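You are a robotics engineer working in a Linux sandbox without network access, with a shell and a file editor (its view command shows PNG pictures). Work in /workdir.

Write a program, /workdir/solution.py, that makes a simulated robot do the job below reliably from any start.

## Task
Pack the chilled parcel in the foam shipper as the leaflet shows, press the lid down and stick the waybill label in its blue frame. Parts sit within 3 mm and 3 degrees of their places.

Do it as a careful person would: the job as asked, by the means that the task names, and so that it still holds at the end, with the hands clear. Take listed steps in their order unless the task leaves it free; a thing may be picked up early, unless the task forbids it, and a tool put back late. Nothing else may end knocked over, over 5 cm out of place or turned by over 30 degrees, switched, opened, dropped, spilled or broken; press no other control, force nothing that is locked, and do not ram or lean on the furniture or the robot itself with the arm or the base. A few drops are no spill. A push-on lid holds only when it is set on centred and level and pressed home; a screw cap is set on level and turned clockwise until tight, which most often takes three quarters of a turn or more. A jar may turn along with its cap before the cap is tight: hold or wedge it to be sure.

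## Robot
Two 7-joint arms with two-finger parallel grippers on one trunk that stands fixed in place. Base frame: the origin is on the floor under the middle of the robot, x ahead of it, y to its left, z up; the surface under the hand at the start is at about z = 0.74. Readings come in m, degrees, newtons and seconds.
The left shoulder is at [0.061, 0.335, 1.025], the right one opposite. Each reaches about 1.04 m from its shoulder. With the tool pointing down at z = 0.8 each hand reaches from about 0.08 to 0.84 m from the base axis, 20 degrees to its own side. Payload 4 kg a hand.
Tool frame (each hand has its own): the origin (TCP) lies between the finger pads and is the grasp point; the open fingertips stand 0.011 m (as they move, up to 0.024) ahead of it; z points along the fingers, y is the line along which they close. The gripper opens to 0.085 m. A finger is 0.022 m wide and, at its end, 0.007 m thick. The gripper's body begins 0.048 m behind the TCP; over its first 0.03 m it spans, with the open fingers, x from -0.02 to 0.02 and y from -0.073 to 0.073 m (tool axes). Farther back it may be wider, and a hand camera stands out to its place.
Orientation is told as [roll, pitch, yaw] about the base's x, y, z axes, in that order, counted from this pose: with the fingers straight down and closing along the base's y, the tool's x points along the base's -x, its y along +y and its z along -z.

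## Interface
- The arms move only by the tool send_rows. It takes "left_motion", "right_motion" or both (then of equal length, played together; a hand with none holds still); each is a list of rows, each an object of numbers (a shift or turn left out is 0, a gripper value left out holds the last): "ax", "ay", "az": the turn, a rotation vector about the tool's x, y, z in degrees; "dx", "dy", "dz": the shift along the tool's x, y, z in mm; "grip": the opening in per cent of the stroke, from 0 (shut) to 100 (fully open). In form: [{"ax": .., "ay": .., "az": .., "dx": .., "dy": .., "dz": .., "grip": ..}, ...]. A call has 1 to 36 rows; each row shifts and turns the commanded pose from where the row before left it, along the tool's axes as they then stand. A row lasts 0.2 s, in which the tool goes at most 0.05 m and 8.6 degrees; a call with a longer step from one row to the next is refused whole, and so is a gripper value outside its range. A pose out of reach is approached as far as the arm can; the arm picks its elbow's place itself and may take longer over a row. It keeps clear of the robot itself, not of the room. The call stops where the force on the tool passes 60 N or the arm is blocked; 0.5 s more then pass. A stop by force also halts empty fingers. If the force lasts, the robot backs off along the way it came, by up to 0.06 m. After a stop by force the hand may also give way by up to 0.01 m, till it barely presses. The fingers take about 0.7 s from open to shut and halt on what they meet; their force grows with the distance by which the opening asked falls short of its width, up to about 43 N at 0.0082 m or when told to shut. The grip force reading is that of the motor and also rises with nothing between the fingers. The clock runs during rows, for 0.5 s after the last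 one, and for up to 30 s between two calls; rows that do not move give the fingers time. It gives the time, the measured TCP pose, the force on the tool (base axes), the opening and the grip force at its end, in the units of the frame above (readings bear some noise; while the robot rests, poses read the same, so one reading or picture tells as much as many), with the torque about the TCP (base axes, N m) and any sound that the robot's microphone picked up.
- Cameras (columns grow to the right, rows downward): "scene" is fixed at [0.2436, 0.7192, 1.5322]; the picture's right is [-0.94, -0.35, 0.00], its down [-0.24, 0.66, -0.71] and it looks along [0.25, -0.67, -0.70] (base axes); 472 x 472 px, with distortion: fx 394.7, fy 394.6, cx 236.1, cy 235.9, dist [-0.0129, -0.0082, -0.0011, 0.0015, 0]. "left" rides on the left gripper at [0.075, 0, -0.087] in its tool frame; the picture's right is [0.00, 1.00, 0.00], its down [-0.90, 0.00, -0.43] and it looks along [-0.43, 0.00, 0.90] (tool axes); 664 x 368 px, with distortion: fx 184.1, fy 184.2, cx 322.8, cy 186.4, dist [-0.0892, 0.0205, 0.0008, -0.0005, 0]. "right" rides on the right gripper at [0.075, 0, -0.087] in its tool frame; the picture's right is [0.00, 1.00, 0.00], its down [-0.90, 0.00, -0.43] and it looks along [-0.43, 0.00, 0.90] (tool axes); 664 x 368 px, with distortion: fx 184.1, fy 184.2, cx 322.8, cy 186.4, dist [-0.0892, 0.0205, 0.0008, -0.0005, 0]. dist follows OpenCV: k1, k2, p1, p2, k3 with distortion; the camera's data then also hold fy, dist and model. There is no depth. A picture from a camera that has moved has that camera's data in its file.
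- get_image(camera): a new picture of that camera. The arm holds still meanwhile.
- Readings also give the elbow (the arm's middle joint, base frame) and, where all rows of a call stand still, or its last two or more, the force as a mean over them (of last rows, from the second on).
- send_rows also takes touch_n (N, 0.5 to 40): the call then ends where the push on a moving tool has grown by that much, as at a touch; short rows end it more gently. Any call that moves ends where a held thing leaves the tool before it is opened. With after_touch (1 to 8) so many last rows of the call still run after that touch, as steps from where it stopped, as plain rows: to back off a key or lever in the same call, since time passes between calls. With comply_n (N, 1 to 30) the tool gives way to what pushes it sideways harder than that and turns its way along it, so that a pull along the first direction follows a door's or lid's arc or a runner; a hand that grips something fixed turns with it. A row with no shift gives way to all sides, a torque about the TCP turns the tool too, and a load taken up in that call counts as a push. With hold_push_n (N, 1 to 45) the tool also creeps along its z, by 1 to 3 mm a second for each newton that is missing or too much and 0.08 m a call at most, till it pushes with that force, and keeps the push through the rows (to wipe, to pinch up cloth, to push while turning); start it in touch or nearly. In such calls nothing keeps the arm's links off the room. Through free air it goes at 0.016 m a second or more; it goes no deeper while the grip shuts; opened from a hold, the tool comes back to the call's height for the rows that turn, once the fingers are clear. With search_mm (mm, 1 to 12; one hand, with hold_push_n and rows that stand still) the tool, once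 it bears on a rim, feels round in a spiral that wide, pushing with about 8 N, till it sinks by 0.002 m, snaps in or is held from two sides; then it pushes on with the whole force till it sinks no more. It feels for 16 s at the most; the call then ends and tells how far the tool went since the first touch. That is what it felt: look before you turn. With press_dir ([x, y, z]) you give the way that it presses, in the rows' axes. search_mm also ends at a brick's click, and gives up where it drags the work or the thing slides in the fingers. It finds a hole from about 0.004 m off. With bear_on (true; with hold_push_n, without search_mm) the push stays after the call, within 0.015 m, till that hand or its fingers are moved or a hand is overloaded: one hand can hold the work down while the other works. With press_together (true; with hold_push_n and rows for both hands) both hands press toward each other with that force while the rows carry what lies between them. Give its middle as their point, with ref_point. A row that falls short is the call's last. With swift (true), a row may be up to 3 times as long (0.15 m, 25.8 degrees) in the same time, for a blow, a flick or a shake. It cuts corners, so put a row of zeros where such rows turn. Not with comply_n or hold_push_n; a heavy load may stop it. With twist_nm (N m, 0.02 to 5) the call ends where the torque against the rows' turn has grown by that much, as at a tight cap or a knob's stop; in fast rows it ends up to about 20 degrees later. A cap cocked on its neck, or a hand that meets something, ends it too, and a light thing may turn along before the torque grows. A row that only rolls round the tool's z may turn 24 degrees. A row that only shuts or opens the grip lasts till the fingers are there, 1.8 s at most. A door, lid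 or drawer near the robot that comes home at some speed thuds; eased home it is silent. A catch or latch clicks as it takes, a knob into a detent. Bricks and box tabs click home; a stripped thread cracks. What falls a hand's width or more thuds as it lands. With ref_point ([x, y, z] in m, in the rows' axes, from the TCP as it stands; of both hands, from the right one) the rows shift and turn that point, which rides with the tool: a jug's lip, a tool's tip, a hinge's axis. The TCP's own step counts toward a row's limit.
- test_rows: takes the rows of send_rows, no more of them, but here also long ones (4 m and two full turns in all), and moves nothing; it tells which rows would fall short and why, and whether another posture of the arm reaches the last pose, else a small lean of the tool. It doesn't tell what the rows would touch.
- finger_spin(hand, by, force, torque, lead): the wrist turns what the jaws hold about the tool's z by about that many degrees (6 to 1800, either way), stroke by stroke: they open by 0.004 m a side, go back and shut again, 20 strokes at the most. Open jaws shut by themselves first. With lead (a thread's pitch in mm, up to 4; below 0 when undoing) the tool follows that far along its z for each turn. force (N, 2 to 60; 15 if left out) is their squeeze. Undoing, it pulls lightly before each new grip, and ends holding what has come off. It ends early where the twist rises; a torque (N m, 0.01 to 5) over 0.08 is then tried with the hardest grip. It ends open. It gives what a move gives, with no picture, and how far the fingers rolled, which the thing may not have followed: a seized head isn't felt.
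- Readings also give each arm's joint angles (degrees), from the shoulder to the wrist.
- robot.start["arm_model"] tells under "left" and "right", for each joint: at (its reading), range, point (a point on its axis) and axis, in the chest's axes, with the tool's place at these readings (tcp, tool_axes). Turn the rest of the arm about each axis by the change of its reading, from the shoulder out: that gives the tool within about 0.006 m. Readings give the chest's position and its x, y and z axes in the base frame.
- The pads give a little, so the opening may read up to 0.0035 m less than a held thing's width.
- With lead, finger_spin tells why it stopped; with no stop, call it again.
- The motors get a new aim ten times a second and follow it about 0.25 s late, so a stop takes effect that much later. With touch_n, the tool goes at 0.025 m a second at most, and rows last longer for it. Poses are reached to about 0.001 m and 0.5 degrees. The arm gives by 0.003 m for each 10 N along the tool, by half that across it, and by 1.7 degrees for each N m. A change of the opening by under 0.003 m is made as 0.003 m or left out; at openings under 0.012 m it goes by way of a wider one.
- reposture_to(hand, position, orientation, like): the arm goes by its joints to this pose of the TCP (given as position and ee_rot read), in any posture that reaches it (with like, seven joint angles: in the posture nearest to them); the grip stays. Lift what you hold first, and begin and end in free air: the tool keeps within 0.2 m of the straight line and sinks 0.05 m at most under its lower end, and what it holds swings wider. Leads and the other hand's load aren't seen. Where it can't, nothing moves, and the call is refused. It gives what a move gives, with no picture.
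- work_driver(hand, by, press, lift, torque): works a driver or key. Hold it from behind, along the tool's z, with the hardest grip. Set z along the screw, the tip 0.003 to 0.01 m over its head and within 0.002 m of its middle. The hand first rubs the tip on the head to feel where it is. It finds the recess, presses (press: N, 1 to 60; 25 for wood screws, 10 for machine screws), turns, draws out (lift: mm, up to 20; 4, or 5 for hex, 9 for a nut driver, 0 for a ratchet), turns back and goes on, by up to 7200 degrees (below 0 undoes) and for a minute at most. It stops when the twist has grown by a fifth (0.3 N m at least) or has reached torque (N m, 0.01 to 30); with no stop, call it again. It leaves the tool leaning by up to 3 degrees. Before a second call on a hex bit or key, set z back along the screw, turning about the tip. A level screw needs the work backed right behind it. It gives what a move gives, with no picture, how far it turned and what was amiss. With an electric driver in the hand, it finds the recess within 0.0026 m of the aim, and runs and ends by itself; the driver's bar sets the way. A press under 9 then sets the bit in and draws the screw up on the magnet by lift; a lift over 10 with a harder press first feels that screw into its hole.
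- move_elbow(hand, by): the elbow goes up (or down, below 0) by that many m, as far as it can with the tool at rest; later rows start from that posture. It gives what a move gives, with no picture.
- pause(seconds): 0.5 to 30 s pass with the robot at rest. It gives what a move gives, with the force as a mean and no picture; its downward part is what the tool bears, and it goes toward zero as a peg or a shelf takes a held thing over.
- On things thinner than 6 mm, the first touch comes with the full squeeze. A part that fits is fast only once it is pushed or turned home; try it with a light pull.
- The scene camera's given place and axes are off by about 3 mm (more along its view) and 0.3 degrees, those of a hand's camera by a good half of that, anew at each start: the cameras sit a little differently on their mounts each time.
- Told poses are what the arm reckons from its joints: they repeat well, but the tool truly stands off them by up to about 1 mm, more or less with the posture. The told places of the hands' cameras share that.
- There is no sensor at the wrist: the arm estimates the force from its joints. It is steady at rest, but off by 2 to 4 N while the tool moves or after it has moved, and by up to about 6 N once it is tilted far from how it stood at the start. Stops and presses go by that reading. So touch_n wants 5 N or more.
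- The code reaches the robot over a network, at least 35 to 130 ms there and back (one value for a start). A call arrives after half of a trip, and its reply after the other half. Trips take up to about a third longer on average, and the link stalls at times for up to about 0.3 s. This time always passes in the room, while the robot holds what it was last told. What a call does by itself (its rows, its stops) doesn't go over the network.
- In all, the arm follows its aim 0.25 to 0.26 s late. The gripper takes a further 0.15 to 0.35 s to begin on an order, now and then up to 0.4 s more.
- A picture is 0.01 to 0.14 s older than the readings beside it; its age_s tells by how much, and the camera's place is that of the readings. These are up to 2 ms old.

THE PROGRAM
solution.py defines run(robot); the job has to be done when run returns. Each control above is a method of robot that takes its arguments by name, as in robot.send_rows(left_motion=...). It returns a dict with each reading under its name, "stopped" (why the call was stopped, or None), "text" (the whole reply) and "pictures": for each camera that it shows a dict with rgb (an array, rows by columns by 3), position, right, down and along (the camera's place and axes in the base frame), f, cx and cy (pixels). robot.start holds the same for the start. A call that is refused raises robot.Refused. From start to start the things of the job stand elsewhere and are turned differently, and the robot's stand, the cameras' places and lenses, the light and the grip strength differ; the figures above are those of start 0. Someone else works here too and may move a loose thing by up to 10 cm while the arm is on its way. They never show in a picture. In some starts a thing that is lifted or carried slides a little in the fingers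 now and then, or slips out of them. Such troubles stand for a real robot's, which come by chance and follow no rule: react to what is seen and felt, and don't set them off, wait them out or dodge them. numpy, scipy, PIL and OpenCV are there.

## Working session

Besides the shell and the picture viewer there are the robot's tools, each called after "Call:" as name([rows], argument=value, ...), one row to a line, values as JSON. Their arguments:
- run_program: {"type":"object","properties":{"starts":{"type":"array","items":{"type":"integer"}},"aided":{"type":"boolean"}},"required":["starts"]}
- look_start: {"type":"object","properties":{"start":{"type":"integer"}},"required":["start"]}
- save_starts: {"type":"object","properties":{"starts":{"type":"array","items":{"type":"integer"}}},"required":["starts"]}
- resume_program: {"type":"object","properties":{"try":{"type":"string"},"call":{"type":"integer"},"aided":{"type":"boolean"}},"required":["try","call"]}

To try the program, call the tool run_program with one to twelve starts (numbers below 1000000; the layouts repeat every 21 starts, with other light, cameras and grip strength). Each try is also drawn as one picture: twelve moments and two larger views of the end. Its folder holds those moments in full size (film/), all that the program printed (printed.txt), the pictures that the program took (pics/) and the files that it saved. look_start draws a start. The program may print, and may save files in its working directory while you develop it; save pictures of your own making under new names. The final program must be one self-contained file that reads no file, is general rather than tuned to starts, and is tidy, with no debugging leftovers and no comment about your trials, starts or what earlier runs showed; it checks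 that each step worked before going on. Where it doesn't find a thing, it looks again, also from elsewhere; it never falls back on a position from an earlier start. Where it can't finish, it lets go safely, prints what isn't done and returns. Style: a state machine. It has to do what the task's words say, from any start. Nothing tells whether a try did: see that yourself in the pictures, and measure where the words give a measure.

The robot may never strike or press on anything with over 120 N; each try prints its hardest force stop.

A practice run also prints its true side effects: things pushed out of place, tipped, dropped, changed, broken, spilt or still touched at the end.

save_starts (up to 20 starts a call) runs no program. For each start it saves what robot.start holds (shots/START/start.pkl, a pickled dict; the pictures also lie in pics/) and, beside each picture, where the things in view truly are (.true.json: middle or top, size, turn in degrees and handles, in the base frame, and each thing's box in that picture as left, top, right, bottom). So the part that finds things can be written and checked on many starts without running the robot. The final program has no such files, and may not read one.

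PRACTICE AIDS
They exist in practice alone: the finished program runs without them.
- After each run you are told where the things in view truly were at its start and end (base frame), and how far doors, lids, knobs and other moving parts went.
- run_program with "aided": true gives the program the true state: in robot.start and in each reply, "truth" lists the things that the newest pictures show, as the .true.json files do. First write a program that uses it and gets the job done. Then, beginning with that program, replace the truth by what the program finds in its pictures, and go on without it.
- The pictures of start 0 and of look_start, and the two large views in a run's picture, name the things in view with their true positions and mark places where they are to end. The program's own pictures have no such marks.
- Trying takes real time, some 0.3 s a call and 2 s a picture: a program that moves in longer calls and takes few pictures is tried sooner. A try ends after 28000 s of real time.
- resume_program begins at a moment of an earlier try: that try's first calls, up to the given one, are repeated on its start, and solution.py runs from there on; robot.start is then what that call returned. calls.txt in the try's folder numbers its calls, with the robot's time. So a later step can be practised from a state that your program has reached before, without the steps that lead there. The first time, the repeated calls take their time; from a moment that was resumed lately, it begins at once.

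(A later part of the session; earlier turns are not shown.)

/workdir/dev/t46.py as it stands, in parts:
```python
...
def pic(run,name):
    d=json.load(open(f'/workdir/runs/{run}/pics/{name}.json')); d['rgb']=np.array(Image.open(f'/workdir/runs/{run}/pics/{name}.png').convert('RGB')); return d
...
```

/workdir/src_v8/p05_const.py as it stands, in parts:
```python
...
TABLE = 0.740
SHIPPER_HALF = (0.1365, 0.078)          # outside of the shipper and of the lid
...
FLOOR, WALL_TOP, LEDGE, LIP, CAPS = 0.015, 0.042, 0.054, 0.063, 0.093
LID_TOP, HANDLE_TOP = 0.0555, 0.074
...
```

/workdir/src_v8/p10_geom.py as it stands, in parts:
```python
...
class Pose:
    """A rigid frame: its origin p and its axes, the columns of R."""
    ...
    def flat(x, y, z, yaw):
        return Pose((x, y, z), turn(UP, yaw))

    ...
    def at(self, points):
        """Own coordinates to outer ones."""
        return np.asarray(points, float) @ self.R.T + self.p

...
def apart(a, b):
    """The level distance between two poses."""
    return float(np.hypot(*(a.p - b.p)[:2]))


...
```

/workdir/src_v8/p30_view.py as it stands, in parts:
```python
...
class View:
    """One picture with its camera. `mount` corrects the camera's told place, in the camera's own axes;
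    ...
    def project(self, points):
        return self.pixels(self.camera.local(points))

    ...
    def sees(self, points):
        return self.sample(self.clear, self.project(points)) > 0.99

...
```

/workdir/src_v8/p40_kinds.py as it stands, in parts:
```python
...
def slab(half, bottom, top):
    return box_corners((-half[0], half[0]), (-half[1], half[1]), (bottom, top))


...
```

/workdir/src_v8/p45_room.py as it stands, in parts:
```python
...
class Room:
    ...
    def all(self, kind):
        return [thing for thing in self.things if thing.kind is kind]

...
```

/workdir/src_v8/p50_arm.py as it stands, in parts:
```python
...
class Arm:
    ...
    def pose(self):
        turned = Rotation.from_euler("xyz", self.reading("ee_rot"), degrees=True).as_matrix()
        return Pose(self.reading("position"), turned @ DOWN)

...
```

Call:
run_program(starts=[118,114,117,129,113,115,123,127,104,112,111,116])

```text
start 118: the program ran to its end; ended at 646 s after 431 calls; force stops 0; side effects: none; picture: runs/087_start118/film.png
truly, at the start (base frame, m): foam shipper middle [0.579, -0.067, 0.771], turned 85.0 degrees; long divider middle [0.763, -0.07, 0.767], turned -90.0 degrees; short divider middle [0.725, -0.07, 0.767], turned -90.0 degrees; short divider middle [0.687, -0.07, 0.767], turned -90.0 degrees; chilli sauce bottle middle [0.427, -0.178, 0.779], turned 118.0 degrees; honey bottle middle [0.295, -0.296, 0.779], turned 106.0 degrees; chilli sauce bottle middle [0.524, -0.349, 0.779], turned 13.0 degrees; chilli sauce bottle middle [0.603, -0.365, 0.779], turned 15.0 degrees; honey bottle middle [0.375, -0.505, 0.779], turned -151.0 degrees; chilli sauce bottle middle [0.619, -0.274, 0.779], turned -178.0 degrees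; ice brick middle [0.759, 0.308, 0.774], turned -58.0 degrees; ice brick middle [0.87, 0.249, 0.774], turned 100.0 degrees; ice brick middle [0.683, 0.326, 0.774], turned -80.0 degrees; ice brick middle [0.596, 0.335, 0.774], turned -22.0 degrees; foam lid middle [0.573, 0.197, 0.777], turned 1.0 degrees; waybill label middle [0.723, -0.392, 0.815], turned -91.0 degrees
truly, at the end (base frame, m): foam shipper middle [0.583, -0.066, 0.771], turned 85.0 degrees; foam lid middle [0.584, -0.066, 0.831], turned -95.0 degrees; waybill label middle [0.583, -0.067, 0.85], turned -6.0 degrees; post cap middle [0.355, 0.539, 0.747], turned -90.0 degrees; post cap middle [0.355, 0.595, 0.747], turned -90.0 degrees; shelf divider middle [0.59, 0.542, 0.768], turned -90.0 degrees; print head middle [0.555, -0.6, 0.765], turned -90.0 degrees; platen roller middle [0.495, -0.62, 0.755], turned -90.0 degrees; shelf divider middle [0.59, 0.582, 0.768], turned -90.0 degrees; shelf divider middle [0.59, 0.622, 0.768], turned -90.0 degrees; roll cover middle [0.66, -0.595, 0.785], turned -90.0 degrees; label feeder middle [0.741, -0.392, 0.777], turned -91.0 degrees
carry: the chilli sauce bottle has slipped out
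The parcel is packed, shut and labelled.

start 114: the program ran to its end; ended at 641 s after 424 calls; force stops 0; side effects: none; picture: runs/087_start114/film.png
truly, at the start (base frame, m): foam shipper middle [0.397, -0.002, 0.771], turned 4.0 degrees; long divider middle [0.763, -0.02, 0.767], turned -90.0 degrees; short divider middle [0.725, -0.02, 0.767], turned -90.0 degrees; short divider middle [0.687, -0.02, 0.767], turned -90.0 degrees; chilli sauce bottle middle [0.34, -0.158, 0.779], turned 86.0 degrees; honey bottle middle [0.607, -0.15, 0.779], turned -146.0 degrees; chilli sauce bottle middle [0.609, -0.4, 0.779], turned -125.0 degrees; chilli sauce bottle middle [0.46, -0.381, 0.779], turned -177.0 degrees; honey bottle middle [0.512, -0.234, 0.779], turned 153.0 degrees; chilli sauce bottle middle [0.459, -0.143, 0.779], turned -68.0 degrees; ice brick middle [0.385, 0.226, 0.774], turned 61.0 degrees; ice brick middle [0.713, 0.382, 0.774], turned -1.0 degrees; ice brick middle [0.646, 0.362, 0.774], turned -121.0 degrees; ice brick middle [0.848, 0.337, 0.774], turned -26.0 degrees; foam lid middle [0.603, 0.227, 0.777], turned -8.0 degrees; waybill label middle [0.731, -0.292, 0.815], turned -89.0 degrees
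truly, at the end (base frame, m): foam shipper middle [0.4, -0.002, 0.771], turned 4.0 degrees; foam lid middle [0.4, -0.002, 0.831], turned 4.0 degrees; waybill label middle [0.4, 0.0, 0.85], turned 94.0 degrees; platen roller middle [0.495, -0.57, 0.755], turned -90.0 degrees; print head middle [0.555, -0.55, 0.765], turned -90.0 degrees; post cap middle [0.355, 0.589, 0.747], turned -90.0 degrees; code plate middle [0.475, 0.62, 0.763], turned -90.0 degrees; shelf divider middle [0.59, 0.592, 0.768], turned -90.0 degrees; post cap middle [0.355, 0.645, 0.747], turned -90.0 degrees; roll cover middle [0.66, -0.545, 0.785], turned -90.0 degrees; shelf divider middle [0.59, 0.632, 0.768], turned -90.0 degrees; post cap middle [0.355, 0.701, 0.747], turned -90.0 degrees; shelf divider middle [0.59, 0.672, 0.768], turned -90.0 degrees; code plate middle [0.475, 0.724, 0.763], turned -90.0 degrees; shelf divider middle [0.59, 0.712, 0.768], turned -90.0 degrees; shelf divider middle [0.59, 0.752, 0.768], turned -90.0 degrees
carry: the left arm was stopped on its way
insert: the ice brick doesn't go in
The parcel is packed, shut and labelled.

start 117: the program ran to its end; ended at 699 s after 434 calls; force stops 0; side effects: none; picture: runs/087_start117/film.png
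truly, at the start (base frame, m): foam shipper middle [0.504, 0.023, 0.771], turned -13.0 degrees; long divider middle [0.763, 0.03, 0.767], turned -90.0 degrees; short divider middle [0.725, 0.03, 0.767], turned -90.0 degrees; short divider middle [0.687, 0.03, 0.767], turned -90.0 degrees; chilli sauce bottle middle [0.487, -0.173, 0.779], turned 53.0 degrees; honey bottle middle [0.639, -0.15, 0.779], turned -58.0 degrees; chilli sauce bottle middle [0.615, -0.244, 0.779], turned -16.0 degrees; chilli sauce bottle middle [0.56, -0.375, 0.779], turned -68.0 degrees; honey bottle middle [0.361, -0.192, 0.779], turned -28.0 degrees; chilli sauce bottle middle [0.53, -0.288, 0.779], turned 61.0 degrees; ice brick middle [0.444, 0.28, 0.774], turned -101.0 degrees; ice brick middle [0.617, 0.421, 0.774], turned 168.0 degrees; ice brick middle [0.318, 0.375, 0.774], turned 149.0 degrees; ice brick middle [0.472, 0.212, 0.774], turned 53.0 degrees; foam lid middle [0.791, 0.478, 0.777], turned 81.0 degrees; waybill label middle [0.785, -0.251, 0.815], turned -105.0 degrees
truly, at the end (base frame, m): foam shipper middle [0.507, 0.024, 0.771], turned -13.0 degrees; foam lid middle [0.508, 0.024, 0.831], turned -13.0 degrees; waybill label middle [0.508, 0.026, 0.85], turned -103.0 degrees; platen roller middle [0.495, -0.52, 0.755], turned -90.0 degrees; print head middle [0.555, -0.5, 0.765], turned -90.0 degrees; roll cover middle [0.66, -0.495, 0.785], turned -90.0 degrees; shelf divider middle [0.59, 0.642, 0.768], turned -90.0 degrees; shelf divider middle [0.59, 0.682, 0.768], turned -90.0 degrees; printer body middle [0.605, -0.723, 0.775], turned -90.0 degrees
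carry: the right arm was stopped on its way
The parcel is packed, shut and labelled.

start 129: the program ran to its end; ended at 609 s after 406 calls; force stops 0; side effects: none; picture: runs/087_start129/film.png
truly, at the start (base frame, m): foam shipper middle [0.484, 0.077, 0.771], turned 4.0 degrees; long divider middle [0.763, 0.03, 0.767], turned -90.0 degrees; short divider middle [0.725, 0.03, 0.767], turned -90.0 degrees; short divider middle [0.687, 0.03, 0.767], turned -90.0 degrees; chilli sauce bottle middle [0.618, -0.099, 0.779], turned -72.0 degrees; honey bottle middle [0.698, -0.354, 0.779], turned -131.0 degrees; chilli sauce bottle middle [0.566, -0.195, 0.779], turned -36.0 degrees; chilli sauce bottle middle [0.453, -0.356, 0.779], turned 162.0 degrees; honey bottle middle [0.716, -0.129, 0.779], turned 111.0 degrees; chilli sauce bottle middle [0.425, -0.178, 0.779], turned 45.0 degrees; ice brick middle [0.335, 0.349, 0.774], turned 142.0 degrees; ice brick middle [0.623, 0.437, 0.774], turned -33.0 degrees; ice brick middle [0.378, 0.236, 0.774], turned 120.0 degrees; ice brick middle [0.858, 0.391, 0.774], turned -126.0 degrees; foam lid middle [0.588, 0.269, 0.777], turned -2.0 degrees; waybill label middle [0.718, -0.24, 0.815], turned -90.0 degrees
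truly, at the end (base frame, m): foam shipper middle [0.487, 0.078, 0.771], turned 4.0 degrees; foam lid middle [0.488, 0.079, 0.831], turned 4.0 degrees; waybill label middle [0.487, 0.079, 0.85], turned -86.0 degrees; platen roller middle [0.494, -0.52, 0.755], turned -90.0 degrees; print head middle [0.555, -0.5, 0.765], turned -90.0 degrees; roll cover middle [0.66, -0.495, 0.785], turned -90.0 degrees; post cap middle [0.355, 0.639, 0.747], turned -90.0 degrees; code plate middle [0.475, 0.67, 0.763], turned -90.0 degrees; shelf divider middle [0.59, 0.642, 0.768], turned -90.0 degrees; post cap middle [0.355, 0.695, 0.747], turned -90.0 degrees; shelf divider middle [0.59, 0.682, 0.768], turned -90.0 degrees; shelf divider middle [0.59, 0.722, 0.768], turned -90.0 degrees; post cap middle [0.355, 0.751, 0.747], turned -90.0 degrees; code plate middle [0.475, 0.774, 0.763], turned -90.0 degrees; printer body middle [0.605, -0.723, 0.775], turned -90.0 degrees; shelf divider middle [0.59, 0.762, 0.768], turned -90.0 degrees
The parcel is packed, shut and labelled.

start 113: the program ran to its end; ended at 621 s after 393 calls; force stops 0; side effects: none; picture: runs/087_start113/film.png
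truly, at the start (base frame, m): foam shipper middle [0.396, -0.175, 0.771], turned -155.0 degrees; long divider middle [0.763, -0.17, 0.767], turned -90.0 degrees; short divider middle [0.725, -0.17, 0.767], turned -90.0 degrees; short divider middle [0.687, -0.17, 0.767], turned -90.0 degrees; chilli sauce bottle middle [0.652, -0.31, 0.779], turned 106.0 degrees; honey bottle middle [0.63, -0.233, 0.779], turned 3.0 degrees; chilli sauce bottle middle [0.623, -0.573, 0.779], turned 5.0 degrees; chilli sauce bottle middle [0.275, -0.511, 0.779], turned -51.0 degrees; honey bottle middle [0.479, -0.366, 0.779], turned 171.0 degrees; chilli sauce bottle middle [0.558, -0.473, 0.779], turned -10.0 degrees; ice brick middle [0.526, 0.278, 0.774], turned 143.0 degrees; ice brick middle [0.311, 0.149, 0.774], turned 74.0 degrees; ice brick middle [0.706, 0.259, 0.774], turned -171.0 degrees; ice brick middle [0.582, 0.198, 0.774], turned -81.0 degrees; foam lid middle [0.608, 0.068, 0.777], turned -4.0 degrees; waybill label middle [0.705, -0.433, 0.815], turned -122.0 degrees
truly, at the end (base frame, m): foam shipper middle [0.399, -0.175, 0.771], turned -155.0 degrees; foam lid middle [0.4, -0.174, 0.831], turned -155.0 degrees; waybill label middle [0.4, -0.174, 0.85], turned 115.0 degrees; code plate middle [0.475, 0.47, 0.763], turned -90.0 degrees; post cap middle [0.355, 0.439, 0.747], turned -90.0 degrees; post cap middle [0.355, 0.495, 0.747], turned -90.0 degrees; code plate middle [0.475, 0.574, 0.763], turned -90.0 degrees; post cap middle [0.355, 0.551, 0.747], turned -90.0 degrees; shelf divider middle [0.59, 0.442, 0.768], turned -90.0 degrees; shelf divider middle [0.59, 0.482, 0.768], turned -90.0 degrees; shelf divider middle [0.59, 0.522, 0.768],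 turned -90.0 degrees; shelf divider middle [0.59, 0.562, 0.768], turned -90.0 degrees; shelf divider middle [0.59, 0.602, 0.768], turned -90.0 degrees; print head middle [0.555, -0.7, 0.765], turned -90.0 degrees; platen roller middle [0.495, -0.72, 0.755], turned -90.0 degrees; label feeder middle [0.72, -0.443, 0.777], turned -122.0 degrees
The parcel is packed, shut and labelled.

start 115: the program ran to its end; ended at 710 s after 460 calls; force stops 0; side effects: none; picture: runs/087_start115/film.png
truly, at the start (base frame, m): foam shipper middle [0.421, -0.077, 0.771], turned 6.0 degrees; long divider middle [0.763, -0.07, 0.767], turned -90.0 degrees; short divider middle [0.725, -0.07, 0.767], turned -90.0 degrees; short divider middle [0.687, -0.07, 0.767], turned -90.0 degrees; chilli sauce bottle middle [0.604, -0.312, 0.779], turned 128.0 degrees; honey bottle middle [0.357, -0.409, 0.779], turned 121.0 degrees; chilli sauce bottle middle [0.427, -0.305, 0.779], turned 159.0 degrees; chilli sauce bottle middle [0.733, -0.433, 0.779], turned 6.0 degrees; honey bottle middle [0.553, -0.475, 0.779], turned -26.0 degrees; chilli sauce bottle middle [0.623, -0.088, 0.779], turned 74.0 degrees; ice brick middle [0.731, 0.309, 0.774], turned -114.0 degrees; ice brick middle [0.405, 0.085, 0.774], turned -119.0 degrees; ice brick middle [0.884, 0.272, 0.774], turned -55.0 degrees; ice brick middle [0.542, 0.303, 0.774], turned -142.0 degrees; foam lid middle [0.622, 0.157, 0.777], turned 4.0 degrees; waybill label middle [0.74, -0.308, 0.815], turned -92.0 degrees
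truly, at the end (base frame, m): foam shipper middle [0.426, -0.077, 0.771], turned 7.0 degrees; foam lid middle [0.426, -0.077, 0.831], turned 7.0 degrees; waybill label middle [0.427, -0.076, 0.85], turned 97.0 degrees; code plate middle [0.475, 0.57, 0.763], turned -90.0 degrees; post cap middle [0.355, 0.539, 0.747], turned -90.0 degrees; post cap middle [0.355, 0.595, 0.747], turned -90.0 degrees; shelf divider middle [0.59, 0.542, 0.768], turned -90.0 degrees; print head middle [0.555, -0.6, 0.765], turned -90.0 degrees; platen roller middle [0.495, -0.62, 0.755], turned -90.0 degrees; shelf divider middle [0.59, 0.582, 0.768], turned -90.0 degrees; post cap middle [0.355, 0.651, 0.747], turned -90.0 degrees; shelf divider middle [0.59, 0.622, 0.768], turned -90.0 degrees; roll cover middle [0.66, -0.595, 0.785], turned -90.0 degrees; label feeder middle [0.758, -0.309, 0.777], turned -92.0 degrees
carry: the right arm was stopped on its way
carry: the right arm was stopped on its way
The parcel is packed, shut and labelled.

start 123: the program ran to its end; ended at 604 s after 391 calls; force stops 0; side effects: none; picture: runs/087_start123/film.png
truly, at the start (base frame, m): foam shipper middle [0.477, -0.037, 0.771], turned -171.0 degrees; long divider middle [0.763, -0.07, 0.767], turned -90.0 degrees; short divider middle [0.725, -0.07, 0.767], turned -90.0 degrees; short divider middle [0.687, -0.07, 0.767], turned -90.0 degrees; chilli sauce bottle middle [0.321, -0.244, 0.779], turned -73.0 degrees; honey bottle middle [0.62, -0.342, 0.779], turned 125.0 degrees; chilli sauce bottle middle [0.796, -0.45, 0.779], turned -147.0 degrees; chilli sauce bottle middle [0.366, -0.37, 0.779], turned 87.0 degrees; honey bottle middle [0.368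, -0.467, 0.779], turned 117.0 degrees; chilli sauce bottle middle [0.488, -0.245, 0.779], turned -69.0 degrees; ice brick middle [0.737, 0.284, 0.774], turned 39.0 degrees; ice brick middle [0.616, 0.326, 0.774], turned -35.0 degrees; ice brick middle [0.408, 0.351, 0.774], turned -7.0 degrees; ice brick middle [0.678, 0.369, 0.774], turned -27.0 degrees; foam lid middle [0.53, 0.175, 0.777], turned -8.0 degrees; waybill label middle [0.758, -0.33, 0.815], turned -77.0 degrees
truly, at the end (base frame, m): foam shipper middle [0.48, -0.037, 0.771], turned -171.0 degrees; foam lid middle [0.48, -0.036, 0.831], turned 9.0 degrees; waybill label middle [0.48, -0.035, 0.85], turned -81.0 degrees; code plate middle [0.475, 0.57, 0.763], turned -90.0 degrees; post cap middle [0.355, 0.539, 0.747], turned -90.0 degrees; post cap middle [0.355, 0.595, 0.747], turned -90.0 degrees; shelf divider middle [0.59, 0.542, 0.768], turned -90.0 degrees; print head middle [0.555, -0.6, 0.765], turned -90.0 degrees; platen roller middle [0.495, -0.62, 0.755], turned -90.0 degrees; shelf divider middle [0.59, 0.582, 0.768], turned -90.0 degrees; roll cover middle [0.66, -0.595, 0.785], turned -90.0 degrees
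The parcel is packed, shut and labelled.

start 127: the program ran to its end; ended at 727 s after 487 calls; force stops 0; side effects: none; picture: runs/087_start127/film.png
truly, at the start (base frame, m): foam shipper middle [0.441, -0.019, 0.771], turned 179.0 degrees; long divider middle [0.763, 0.03, 0.767], turned -90.0 degrees; short divider middle [0.725, 0.03, 0.767], turned -90.0 degrees; short divider middle [0.687, 0.03, 0.767], turned -90.0 degrees; chilli sauce bottle middle [0.439, -0.174, 0.779], turned -140.0 degrees; honey bottle middle [0.658, -0.117, 0.779], turned -2.0 degrees; chilli sauce bottle middle [0.584, -0.163, 0.779], turned -13.0 degrees; chilli sauce bottle middle [0.767, -0.371, 0.779], turned -164.0 degrees; honey bottle middle [0.44, -0.34, 0.779], turned -113.0 degrees; chilli sauce bottle middle [0.528, -0.249, 0.779], turned -150.0 degrees; ice brick middle [0.665, 0.395, 0.774], turned -122.0 degrees; ice brick middle [0.877, 0.392, 0.774], turned -53.0 degrees; ice brick middle [0.593, 0.279, 0.774], turned -31.0 degrees; ice brick middle [0.49, 0.157, 0.774], turned -156.0 degrees; foam lid middle [0.399, 0.346, 0.777], turned 25.0 degrees; waybill label middle [0.716, -0.232, 0.815], turned -94.0 degrees
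truly, at the end (base frame, m): foam shipper middle [0.444, -0.019, 0.771], turned 179.0 degrees; foam lid middle [0.444, -0.019, 0.831], turned -1.0 degrees; waybill label middle [0.443, -0.019, 0.85], turned -91.0 degrees; platen roller middle [0.495, -0.52, 0.755], turned -90.0 degrees; print head middle [0.555, -0.5, 0.765], turned -90.0 degrees; roll cover middle [0.66, -0.495, 0.785], turned -90.0 degrees; post cap middle [0.355, 0.639, 0.747], turned -90.0 degrees; code plate middle [0.475, 0.67, 0.763], turned -90.0 degrees; shelf divider middle [0.59, 0.642, 0.768], turned -90.0 degrees; shelf divider middle [0.59, 0.682, 0.768], turned -90.0 degrees; shelf divider middle [0.59, 0.722, 0.768], turned -90.0 degrees; printer body middle [0.605, -0.723, 0.775], turned -90.0 degrees; shelf divider middle [0.59, 0.762, 0.768], turned -90.0 degrees
carry: the left arm was stopped on its way
carry: the left arm was stopped on its way
carry: the left arm was stopped on its way
inspect_lid: the lid isn't seated
The parcel is packed, shut and labelled.

start 104: the program ran to its end; ended at 600 s after 397 calls; force stops 0; side effects: none; picture: runs/087_start104/film.png
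truly, at the start (base frame, m): foam shipper middle [0.618, -0.038, 0.771], turned -98.0 degrees; long divider middle [0.813, -0.02, 0.767], turned -90.0 degrees; short divider middle [0.775, -0.02, 0.767], turned -90.0 degrees; short divider middle [0.737, -0.02, 0.767], turned -90.0 degrees; chilli sauce bottle middle [0.472, -0.069, 0.779], turned -14.0 degrees; honey bottle middle [0.591, -0.236, 0.779], turned -107.0 degrees; chilli sauce bottle middle [0.361, -0.22, 0.779], turned -90.0 degrees; chilli sauce bottle middle [0.626, -0.334, 0.779], turned 99.0 degrees; honey bottle middle [0.743, -0.421, 0.779], turned -20.0 degrees; chilli sauce bottle middle [0.327, -0.307, 0.779], turned 42.0 degrees; ice brick middle [0.409, 0.101, 0.774], turned 161.0 degrees; ice brick middle [0.544, 0.4, 0.774], turned 91.0 degrees; ice brick middle [0.75, 0.368, 0.774], turned 73.0 degrees; ice brick middle [0.644, 0.376, 0.774], turned -3.0 degrees; foam lid middle [0.634, 0.233, 0.777], turned -3.0 degrees; waybill label middle [0.774, -0.287, 0.815], turned -91.0 degrees
truly, at the end (base frame, m): foam shipper middle [0.621, -0.037, 0.771], turned -98.0 degrees; foam lid middle [0.62, -0.037, 0.831], turned -98.0 degrees; waybill label middle [0.62, -0.038, 0.85], turned -9.0 degrees; post cap middle [0.405, 0.589, 0.747], turned -90.0 degrees; platen roller middle [0.545, -0.57, 0.755], turned -90.0 degrees; code plate middle [0.525, 0.62, 0.763], turned -90.0 degrees; print head middle [0.605, -0.55, 0.765], turned -90.0 degrees; post cap middle [0.405, 0.645, 0.747], turned -90.0 degrees; shelf divider middle [0.64, 0.592, 0.768], turned -90.0 degrees; post cap middle [0.405, 0.701, 0.747], turned -90.0 degrees; shelf divider middle [0.64, 0.632, 0.768], turned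 -90.0 degrees; roll cover middle [0.71, -0.545, 0.785], turned -90.0 degrees; code plate middle [0.525, 0.724, 0.763], turned -90.0 degrees; shelf divider middle [0.64, 0.672, 0.768], turned -90.0 degrees; shelf divider middle [0.64, 0.712, 0.768], turned -90.0 degrees
The parcel is packed, shut and labelled.

start 112: the program ran to its end; ended at 660 s after 430 calls; force stops 0; side effects: none; picture: runs/087_start112/film.png
truly, at the start (base frame, m): foam shipper middle [0.536, -0.128, 0.771], turned -89.0 degrees; long divider middle [0.763, -0.12, 0.767], turned -90.0 degrees; short divider middle [0.725, -0.12, 0.767], turned -90.0 degrees; short divider middle [0.687, -0.12, 0.767], turned -90.0 degrees; chilli sauce bottle middle [0.388, 0.008, 0.779], turned 46.0 degrees; honey bottle middle [0.343, -0.44, 0.779], turned -149.0 degrees; chilli sauce bottle middle [0.482, -0.319, 0.779], turned -102.0 degrees; chilli sauce bottle middle [0.647, -0.418, 0.779], turned -79.0 degrees; honey bottle middle [0.367, -0.267, 0.779], turned 52.0 degrees; chilli sauce bottle middle [0.542, -0.509, 0.779], turned -150.0 degrees; ice brick middle [0.797, 0.209, 0.774], turned -171.0 degrees; ice brick middle [0.439, 0.265, 0.774], turned -72.0 degrees; ice brick middle [0.735, 0.259, 0.774], turned -137.0 degrees; ice brick middle [0.58, 0.32, 0.774], turned 55.0 degrees; foam lid middle [0.606, 0.12, 0.777], turned 5.0 degrees; waybill label middle [0.781, -0.389, 0.815], turned -88.0 degrees
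truly, at the end (base frame, m): foam shipper middle [0.539, -0.127, 0.771], turned -89.0 degrees; foam lid middle [0.54, -0.127, 0.831], turned -89.0 degrees; waybill label middle [0.539, -0.128, 0.85], turned 1.0 degrees; post cap middle [0.355, 0.489, 0.747], turned -90.0 degrees; post cap middle [0.355, 0.545, 0.747], turned -90.0 degrees; post cap middle [0.355, 0.601, 0.747], turned -90.0 degrees; print head middle [0.555, -0.65, 0.765], turned -90.0 degrees; platen roller middle [0.494, -0.67, 0.755], turned -90.0 degrees; roll cover middle [0.66, -0.645, 0.785], turned -90.0 degrees
carry: the left arm was stopped on its way
inspect_lid: the lid isn't seated
The parcel is packed, shut and labelled.

start 111: the program ran to its end; ended at 685 s after 447 calls; force stops 0; side effects: none; picture: runs/087_start111/film.png
truly, at the start (base frame, m): foam shipper middle [0.619, -0.153, 0.771], turned -87.0 degrees; long divider middle [0.813, -0.12, 0.767], turned -90.0 degrees; short divider middle [0.775, -0.12, 0.767], turned -90.0 degrees; short divider middle [0.737, -0.12, 0.767], turned -90.0 degrees; chilli sauce bottle middle [0.399, -0.287, 0.779], turned 169.0 degrees; honey bottle middle [0.464, -0.171, 0.779], turned -19.0 degrees; chilli sauce bottle middle [0.658, -0.412, 0.779], turned 99.0 degrees; chilli sauce bottle middle [0.543, -0.43, 0.779], turned -73.0 degrees; honey bottle middle [0.828, -0.491, 0.779], turned -152.0 degrees; chilli sauce bottle middle [0.361, -0.427, 0.779], turned -17.0 degrees; ice brick middle [0.866, 0.241, 0.774], turned -117.0 degrees; ice brick middle [0.67, 0.292, 0.774], turned -37.0 degrees; ice brick middle [0.742, 0.261, 0.774], turned -73.0 degrees; ice brick middle [0.472, 0.24,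 0.774], turned 10.0 degrees; foam lid middle [0.675, 0.131, 0.777], turned 0.0 degrees; waybill label middle [0.778, -0.365, 0.815], turned -84.0 degrees
truly, at the end (base frame, m): foam shipper middle [0.625, -0.151, 0.771], turned -88.0 degrees; foam lid middle [0.625, -0.152, 0.831], turned -88.0 degrees; waybill label middle [0.625, -0.153, 0.85], turned 3.0 degrees; post cap middle [0.405, 0.489, 0.747], turned -90.0 degrees; code plate middle [0.525, 0.52, 0.763], turned -90.0 degrees; post cap middle [0.405, 0.545, 0.747], turned -90.0 degrees; shelf divider middle [0.64, 0.492, 0.768], turned -90.0 degrees; shelf divider middle [0.64, 0.532, 0.768], turned -90.0 degrees; shelf divider middle [0.64, 0.572, 0.768], turned -90.0 degrees; platen roller middle [0.545, -0.67, 0.755], turned -90.0 degrees; print head middle [0.605, -0.65, 0.765], turned -90.0 degrees; shelf divider middle [0.64, 0.612, 0.768], turned -90.0 degrees; shelf divider middle [0.64, 0.652, 0.768], turned -90.0 degrees; roll cover middle [0.71, -0.645, 0.785], turned -90.0 degrees
carry: the right arm was stopped on its way
carry: the chilli sauce bottle has slipped out
carry: the ice brick has slipped out
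The parcel is packed, shut and labelled.

start 116: the program ran to its end; ended at 626 s after 408 calls; force stops 0; side effects: none; picture: runs/087_start116/film.png
truly, at the start (base frame, m): foam shipper middle [0.581, -0.056, 0.771], turned -87.0 degrees; long divider middle [0.763, -0.07, 0.767], turned -90.0 degrees; short divider middle [0.725, -0.07, 0.767], turned -90.0 degrees; short divider middle [0.687, -0.07, 0.767], turned -90.0 degrees; chilli sauce bottle middle [0.449, -0.336, 0.779], turned 9.0 degrees; honey bottle middle [0.386, -0.065, 0.779], turned 14.0 degrees; chilli sauce bottle middle [0.618, -0.266, 0.779], turned -134.0 degrees; chilli sauce bottle middle [0.558, -0.406, 0.779], turned 14.0 degrees; honey bottle middle [0.471, -0.467, 0.779], turned 118.0 degrees; chilli sauce bottle middle [0.371, -0.156, 0.779], turned 121.0 degrees; ice brick middle [0.428, 0.215, 0.774], turned 25.0 degrees; ice brick middle [0.703, 0.355, 0.774], turned 165.0 degrees; ice brick middle [0.454, 0.335, 0.774], turned 35.0 degrees; ice brick middle [0.589, 0.305, 0.774], turned -77.0 degrees; foam lid middle [0.636, 0.184, 0.777], turned -1.0 degrees; waybill label middle [0.768, -0.368, 0.815], turned -66.0 degrees
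truly, at the end (base frame, m): foam shipper middle [0.584, -0.054, 0.771], turned -87.0 degrees; foam lid middle [0.585, -0.054, 0.831], turned -87.0 degrees; waybill label middle [0.585, -0.055, 0.85], turned 3.0 degrees; post cap middle [0.355, 0.539, 0.747], turned -90.0 degrees; post cap middle [0.355, 0.595, 0.747], turned -90.0 degrees; shelf divider middle [0.59, 0.542, 0.768], turned -90.0 degrees; print head middle [0.555, -0.6, 0.765], turned -90.0 degrees; platen roller middle [0.495, -0.62, 0.755], turned -90.0 degrees; roll cover middle [0.66, -0.595, 0.785], turned -90.0 degrees
approach: the chilli sauce bottle isn't where it was
The parcel is packed, shut and labelled.
```

```bash
cd /workdir && ls runs/087_start118 && ls runs/087_start118/pics | wc -l && ls runs/087_start118/pics | tail -24 | tr '\n' ' '; cat dev/t46.py | head -30; cat runs/087_start118/pics/$(ls runs/087_start118/pics | grep json | tail -1) | head -c 900; tail -3 runs/087_start118/calls.txt; cmp solution.py runs/087_start118/solution.py && echo same
```

```text
calls.txt
film
film.png
pics
printed.txt
solution.py
144
357_left.json 357_left.png 368_left.json 368_left.png 385_right.json 385_right.png 388_right.json 388_right.png 395_right.json 395_right.png 398_left.json 398_left.png 403_left.json 403_left.png 405_left.json 405_left.png 407_left.json 407_left.png 409_left.json 409_left.png 475_right.json 475_right.png 478_right.json 478_right.png from off import *
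from PIL import Image
def pic(run,name):
    d=json.load(open(f'/workdir/runs/{run}/pics/{name}.json')); d['rgb']=np.array(Image.open(f'/workdir/runs/{run}/pics/{name}.png').convert('RGB')); return d
def survey(run):
    names=[os.path.basename(f)[:-5] for f in sorted(glob.glob(f'/workdir/runs/{run}/pics/*.json')) if '000_' not in f][:12]
    views=[];gains={}
    for h in ('right','left'):
        vs=[View(pic(run,n)) for n in names if n.endswith(h)]
        for v in vs:
            tool=v.told@Pose(R=np.column_stack([(0,1,0),(-0.9,0,-0.43),(-0.43,0,0.9)])/np.array([1,.9974,.9974]),p=CAMERA_AT).inv()
            v.hide_fingers(tool,0.085); v.tool=tool
        g=(TABLE_COLOUR/np.median(np.vstack([v.table_colours() for v in vs[:3]]),0)).astype(np.float32); gains[h]=g
        for v in vs: v.rgb*=g
        views+=vs
    return views,gains
if __name__=='__main__':
    run=sys.argv[1]
    views,gains=survey(run)
    rack=find_rack(views); print(rack.p,rack.yaw)
    room=Room(); room.furnish(rack,views)
    lp=room.furniture[1][0]; print('leaflet',lp.p,(rack@LEAFLET_FOOT).local(lp.p))
    ims=[]
    for n in sys.argv[2:]:
        v=View(pic(run,n),None,gains[n.split('_')[1]])
        im=cv2.resize(np.clip(v.rgb,0,255).astype(np.uint8)[...,::-1].copy(),None,fx=1.5,fy=1.5,interpolation=cv2.INTER_CUBIC)
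        pts=[(x,0,z) for x in (-0.215,0.215) for z in np.arange(0,0.31,0.01)]+[(x,0,z) for x in np.arange(-0.215,0.215,0.01) for z in (0,0.31)]
        for u in v.project(lp.at(pts)): cv2.circle(im,(int((u[0]+.5)*1.5),int((u[1]+.5)*1.5)),1,(255,0,255),-1)
        ims.append(im)
    cv2.imwrite('/workdir/v/leaf.png',np.vstack([np.hstack(ims[i:i+2]) for i in range(0,len(ims),2)]))
{"position": [0.6278, -0.0714, 1.0301], "right": [-0.0979, -0.9952, 0.0042], "down": [-0.8983, 0.0902, 0.43], "along": [-0.4283, 0.0383, -0.9028], "f": 184.1, "cx": 322.8, "cy": 186.4, "fy": 184.2, "dist": [-0.0892, 0.0205, 0.0008, -0.0005, 0], "model": "radial", "age_s": 0.044}429 642.6 s get_image
430 643.0 s test_rows
431 645.8 s send_rows
same
```

```bash
cd /workdir/dev && cat > t57.py <<'E'
# t57.py RUNPREFIX start:x,y,yaw ... : last view of the open, packed shipper and last view of the lid
from t46 import *
pre=sys.argv[1]; A=[];B=[]
def crop(v,pose,z,size=(400,270)):
    xs=np.linspace(-0.16,0.16,size[0]); ys=np.linspace(0.108,-0.108,size[1])
    P=pose.at(np.stack(np.meshgrid(xs,ys,[z]),-1)[:,:,0]); uv=v.project(P).astype(np.float32)
    return cv2.remap(np.clip(v.rgb,0,255).astype(np.uint8),uv[...,0],uv[...,1],cv2.INTER_CUBIC)
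for a in sys.argv[2:]:
    s,p=a.split(':'); x,y,yaw=map(float,p.split(',')); run=f'{pre}_start{s}'; pose=Pose.flat(x,y,TABLE,yaw)
    names=[os.path.basename(f)[:-5] for f in sorted(glob.glob(f'/workdir/runs/{run}/pics/*.json')) if '000_' not in f]
    best=None
    for n in names:
        v=View(pic(run,n))
        if apart(v.camera,pose)>0.2 or not v.sees(pose.at(slab(SHIPPER_HALF,0.06,0.06))).all(): continue
        im=crop(v,pose,0.075).astype(int); blue=(im[...,2]-im[...,0]>45)
        q=[blue[r,c].mean() for r in (slice(60,130),slice(140,210)) for c in (slice(30,100),slice(300,370))]
        red=((im[...,0]-im[...,1])>45)[60:210,80:320].mean()
        if min(q)>0.08 and red>0.03 and (best is None or int(n[:3])-int(best[0][:3])>0 and min(q)>best[2]-0.1 and apart(v.camera,pose)<best[3]+0.02): best=(n,v,min(q),apart(v.camera,pose))
    for L,(n,v),z in ((A,best[:2] if best else (names[0],View(pic(run,names[0]))),0.075),(B,(names[-1],View(pic(run,names[-1]))),LEDGE+LID_TOP)):
        im=np.ascontiguousarray(crop(v,pose,z)[...,::-1]); cv2.putText(im,f'{s} {n}',(3,14),0,0.5,(0,255,255)); L.append(im)
for L,name in ((A,'open'),(B,'shut')):
    while len(L)%4: L.append(0*L[0])
    cv2.imwrite(f'/workdir/v/{name}.png',np.vstack([np.hstack(L[i:i+4]) for i in range(0,len(L),4)]))
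E
python3 t57.py 087 118:0.583,-0.066,85 114:0.4,-0.002,4 117:0.507,0.024,-13 129:0.487,0.078,4 113:0.399,-0.175,-155 115:0.426,-0.077,7 123:0.48,-0.037,-171 127:0.444,-0.019,179 104:0.621,-0.037,-98 112:0.539,-0.127,-89 111:0.625,-0.151,-88 116:0.584,-0.054,-87
```

```text
(no output)
```

View /workdir/v/open.png

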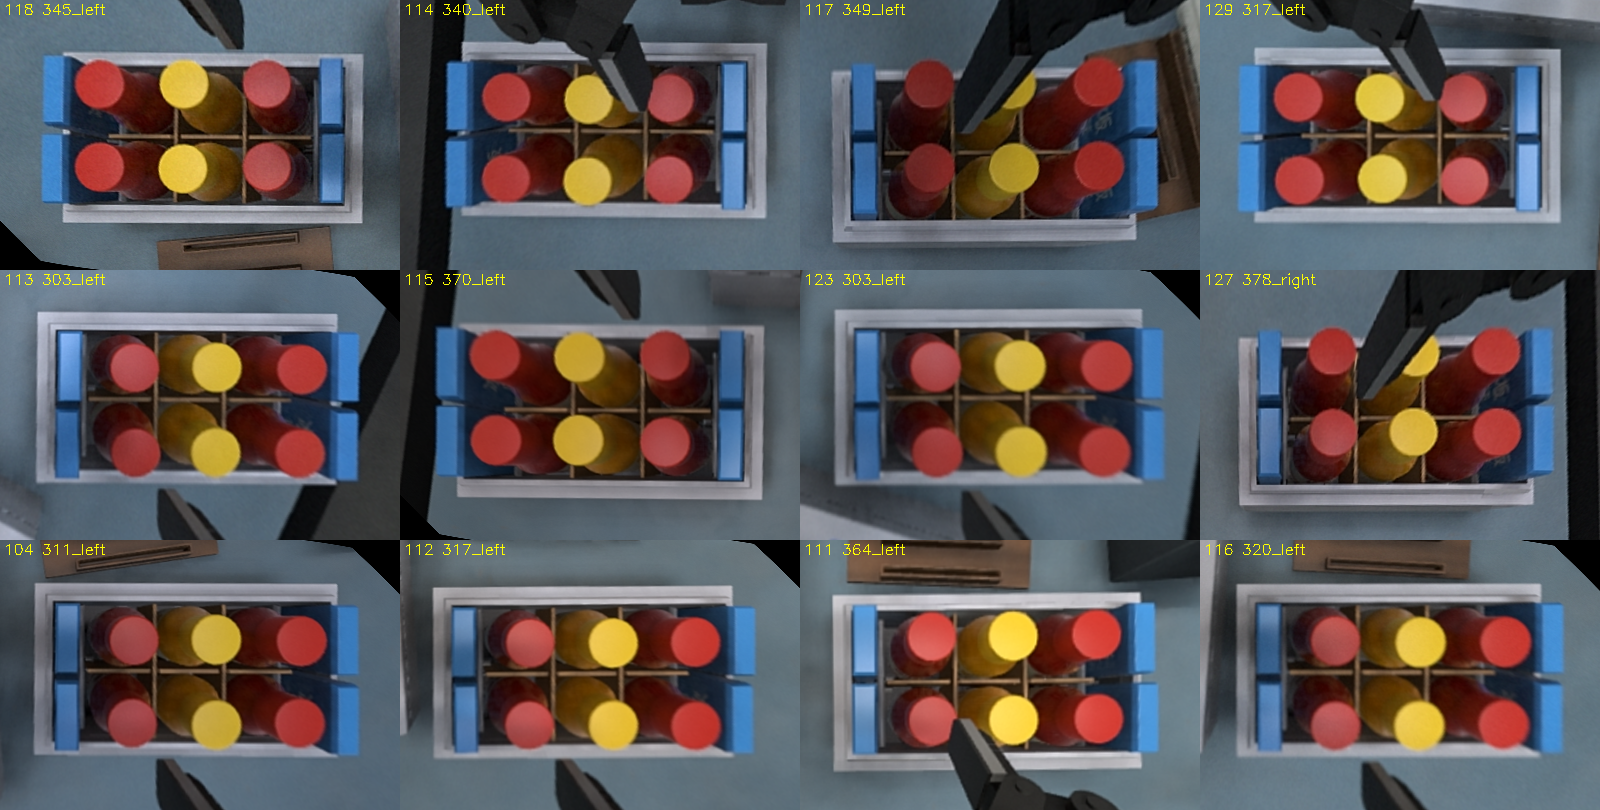

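View /workdir/v/shut.png

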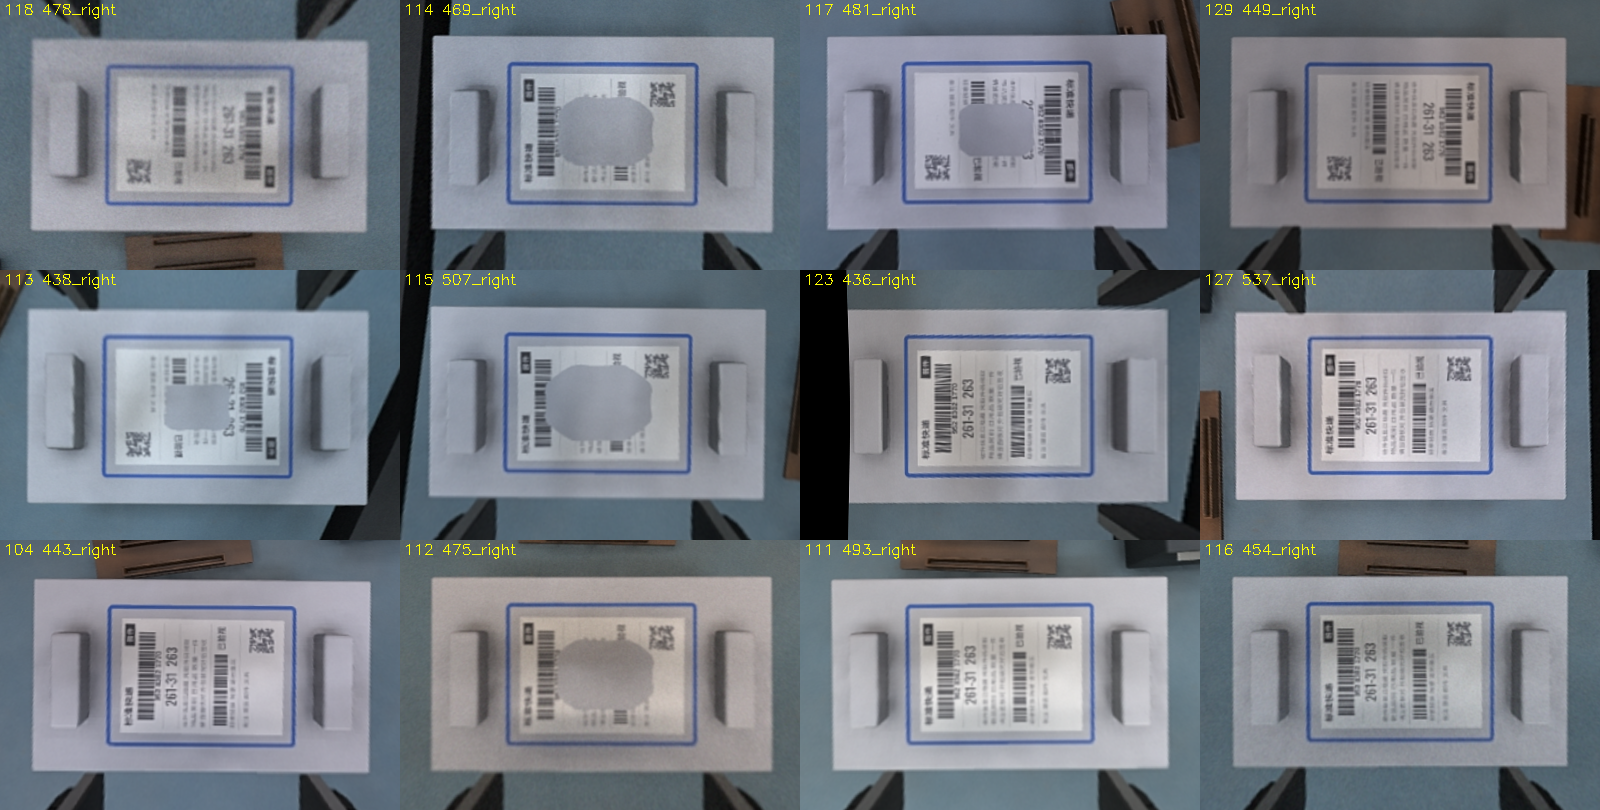

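```bash
cd /workdir/dev && python3 - <<'E'
from t46 import *
ims=[]
for run in sorted(glob.glob('/workdir/runs/081_*'))+sorted(glob.glob('/workdir/runs/080_*')):
    f=sorted(glob.glob(run+'/pics/*.png'))[-1]
    im=cv2.imread(f)[20:260,170:490].copy(); cv2.putText(im,os.path.basename(run),(3,14),0,0.5,(0,255,255)); ims.append(im)
while len(ims)%6: ims.append(0*ims[0])
cv2.imwrite('/workdir/v/old.png',np.vstack([np.hstack(ims[i:i+6]) for i in range(0,len(ims),6)]))
fs=sorted(glob.glob('/workdir/runs/087_start115/pics/*.png'))[-2:]
cv2.imwrite('/workdir/v/z1.png',np.hstack([cv2.resize(cv2.imread(f)[20:260,170:490],None,fx=2.5,fy=2.5,interpolation=cv2.INTER_CUBIC) for f in fs]))
E
```

```text
(no output)
```

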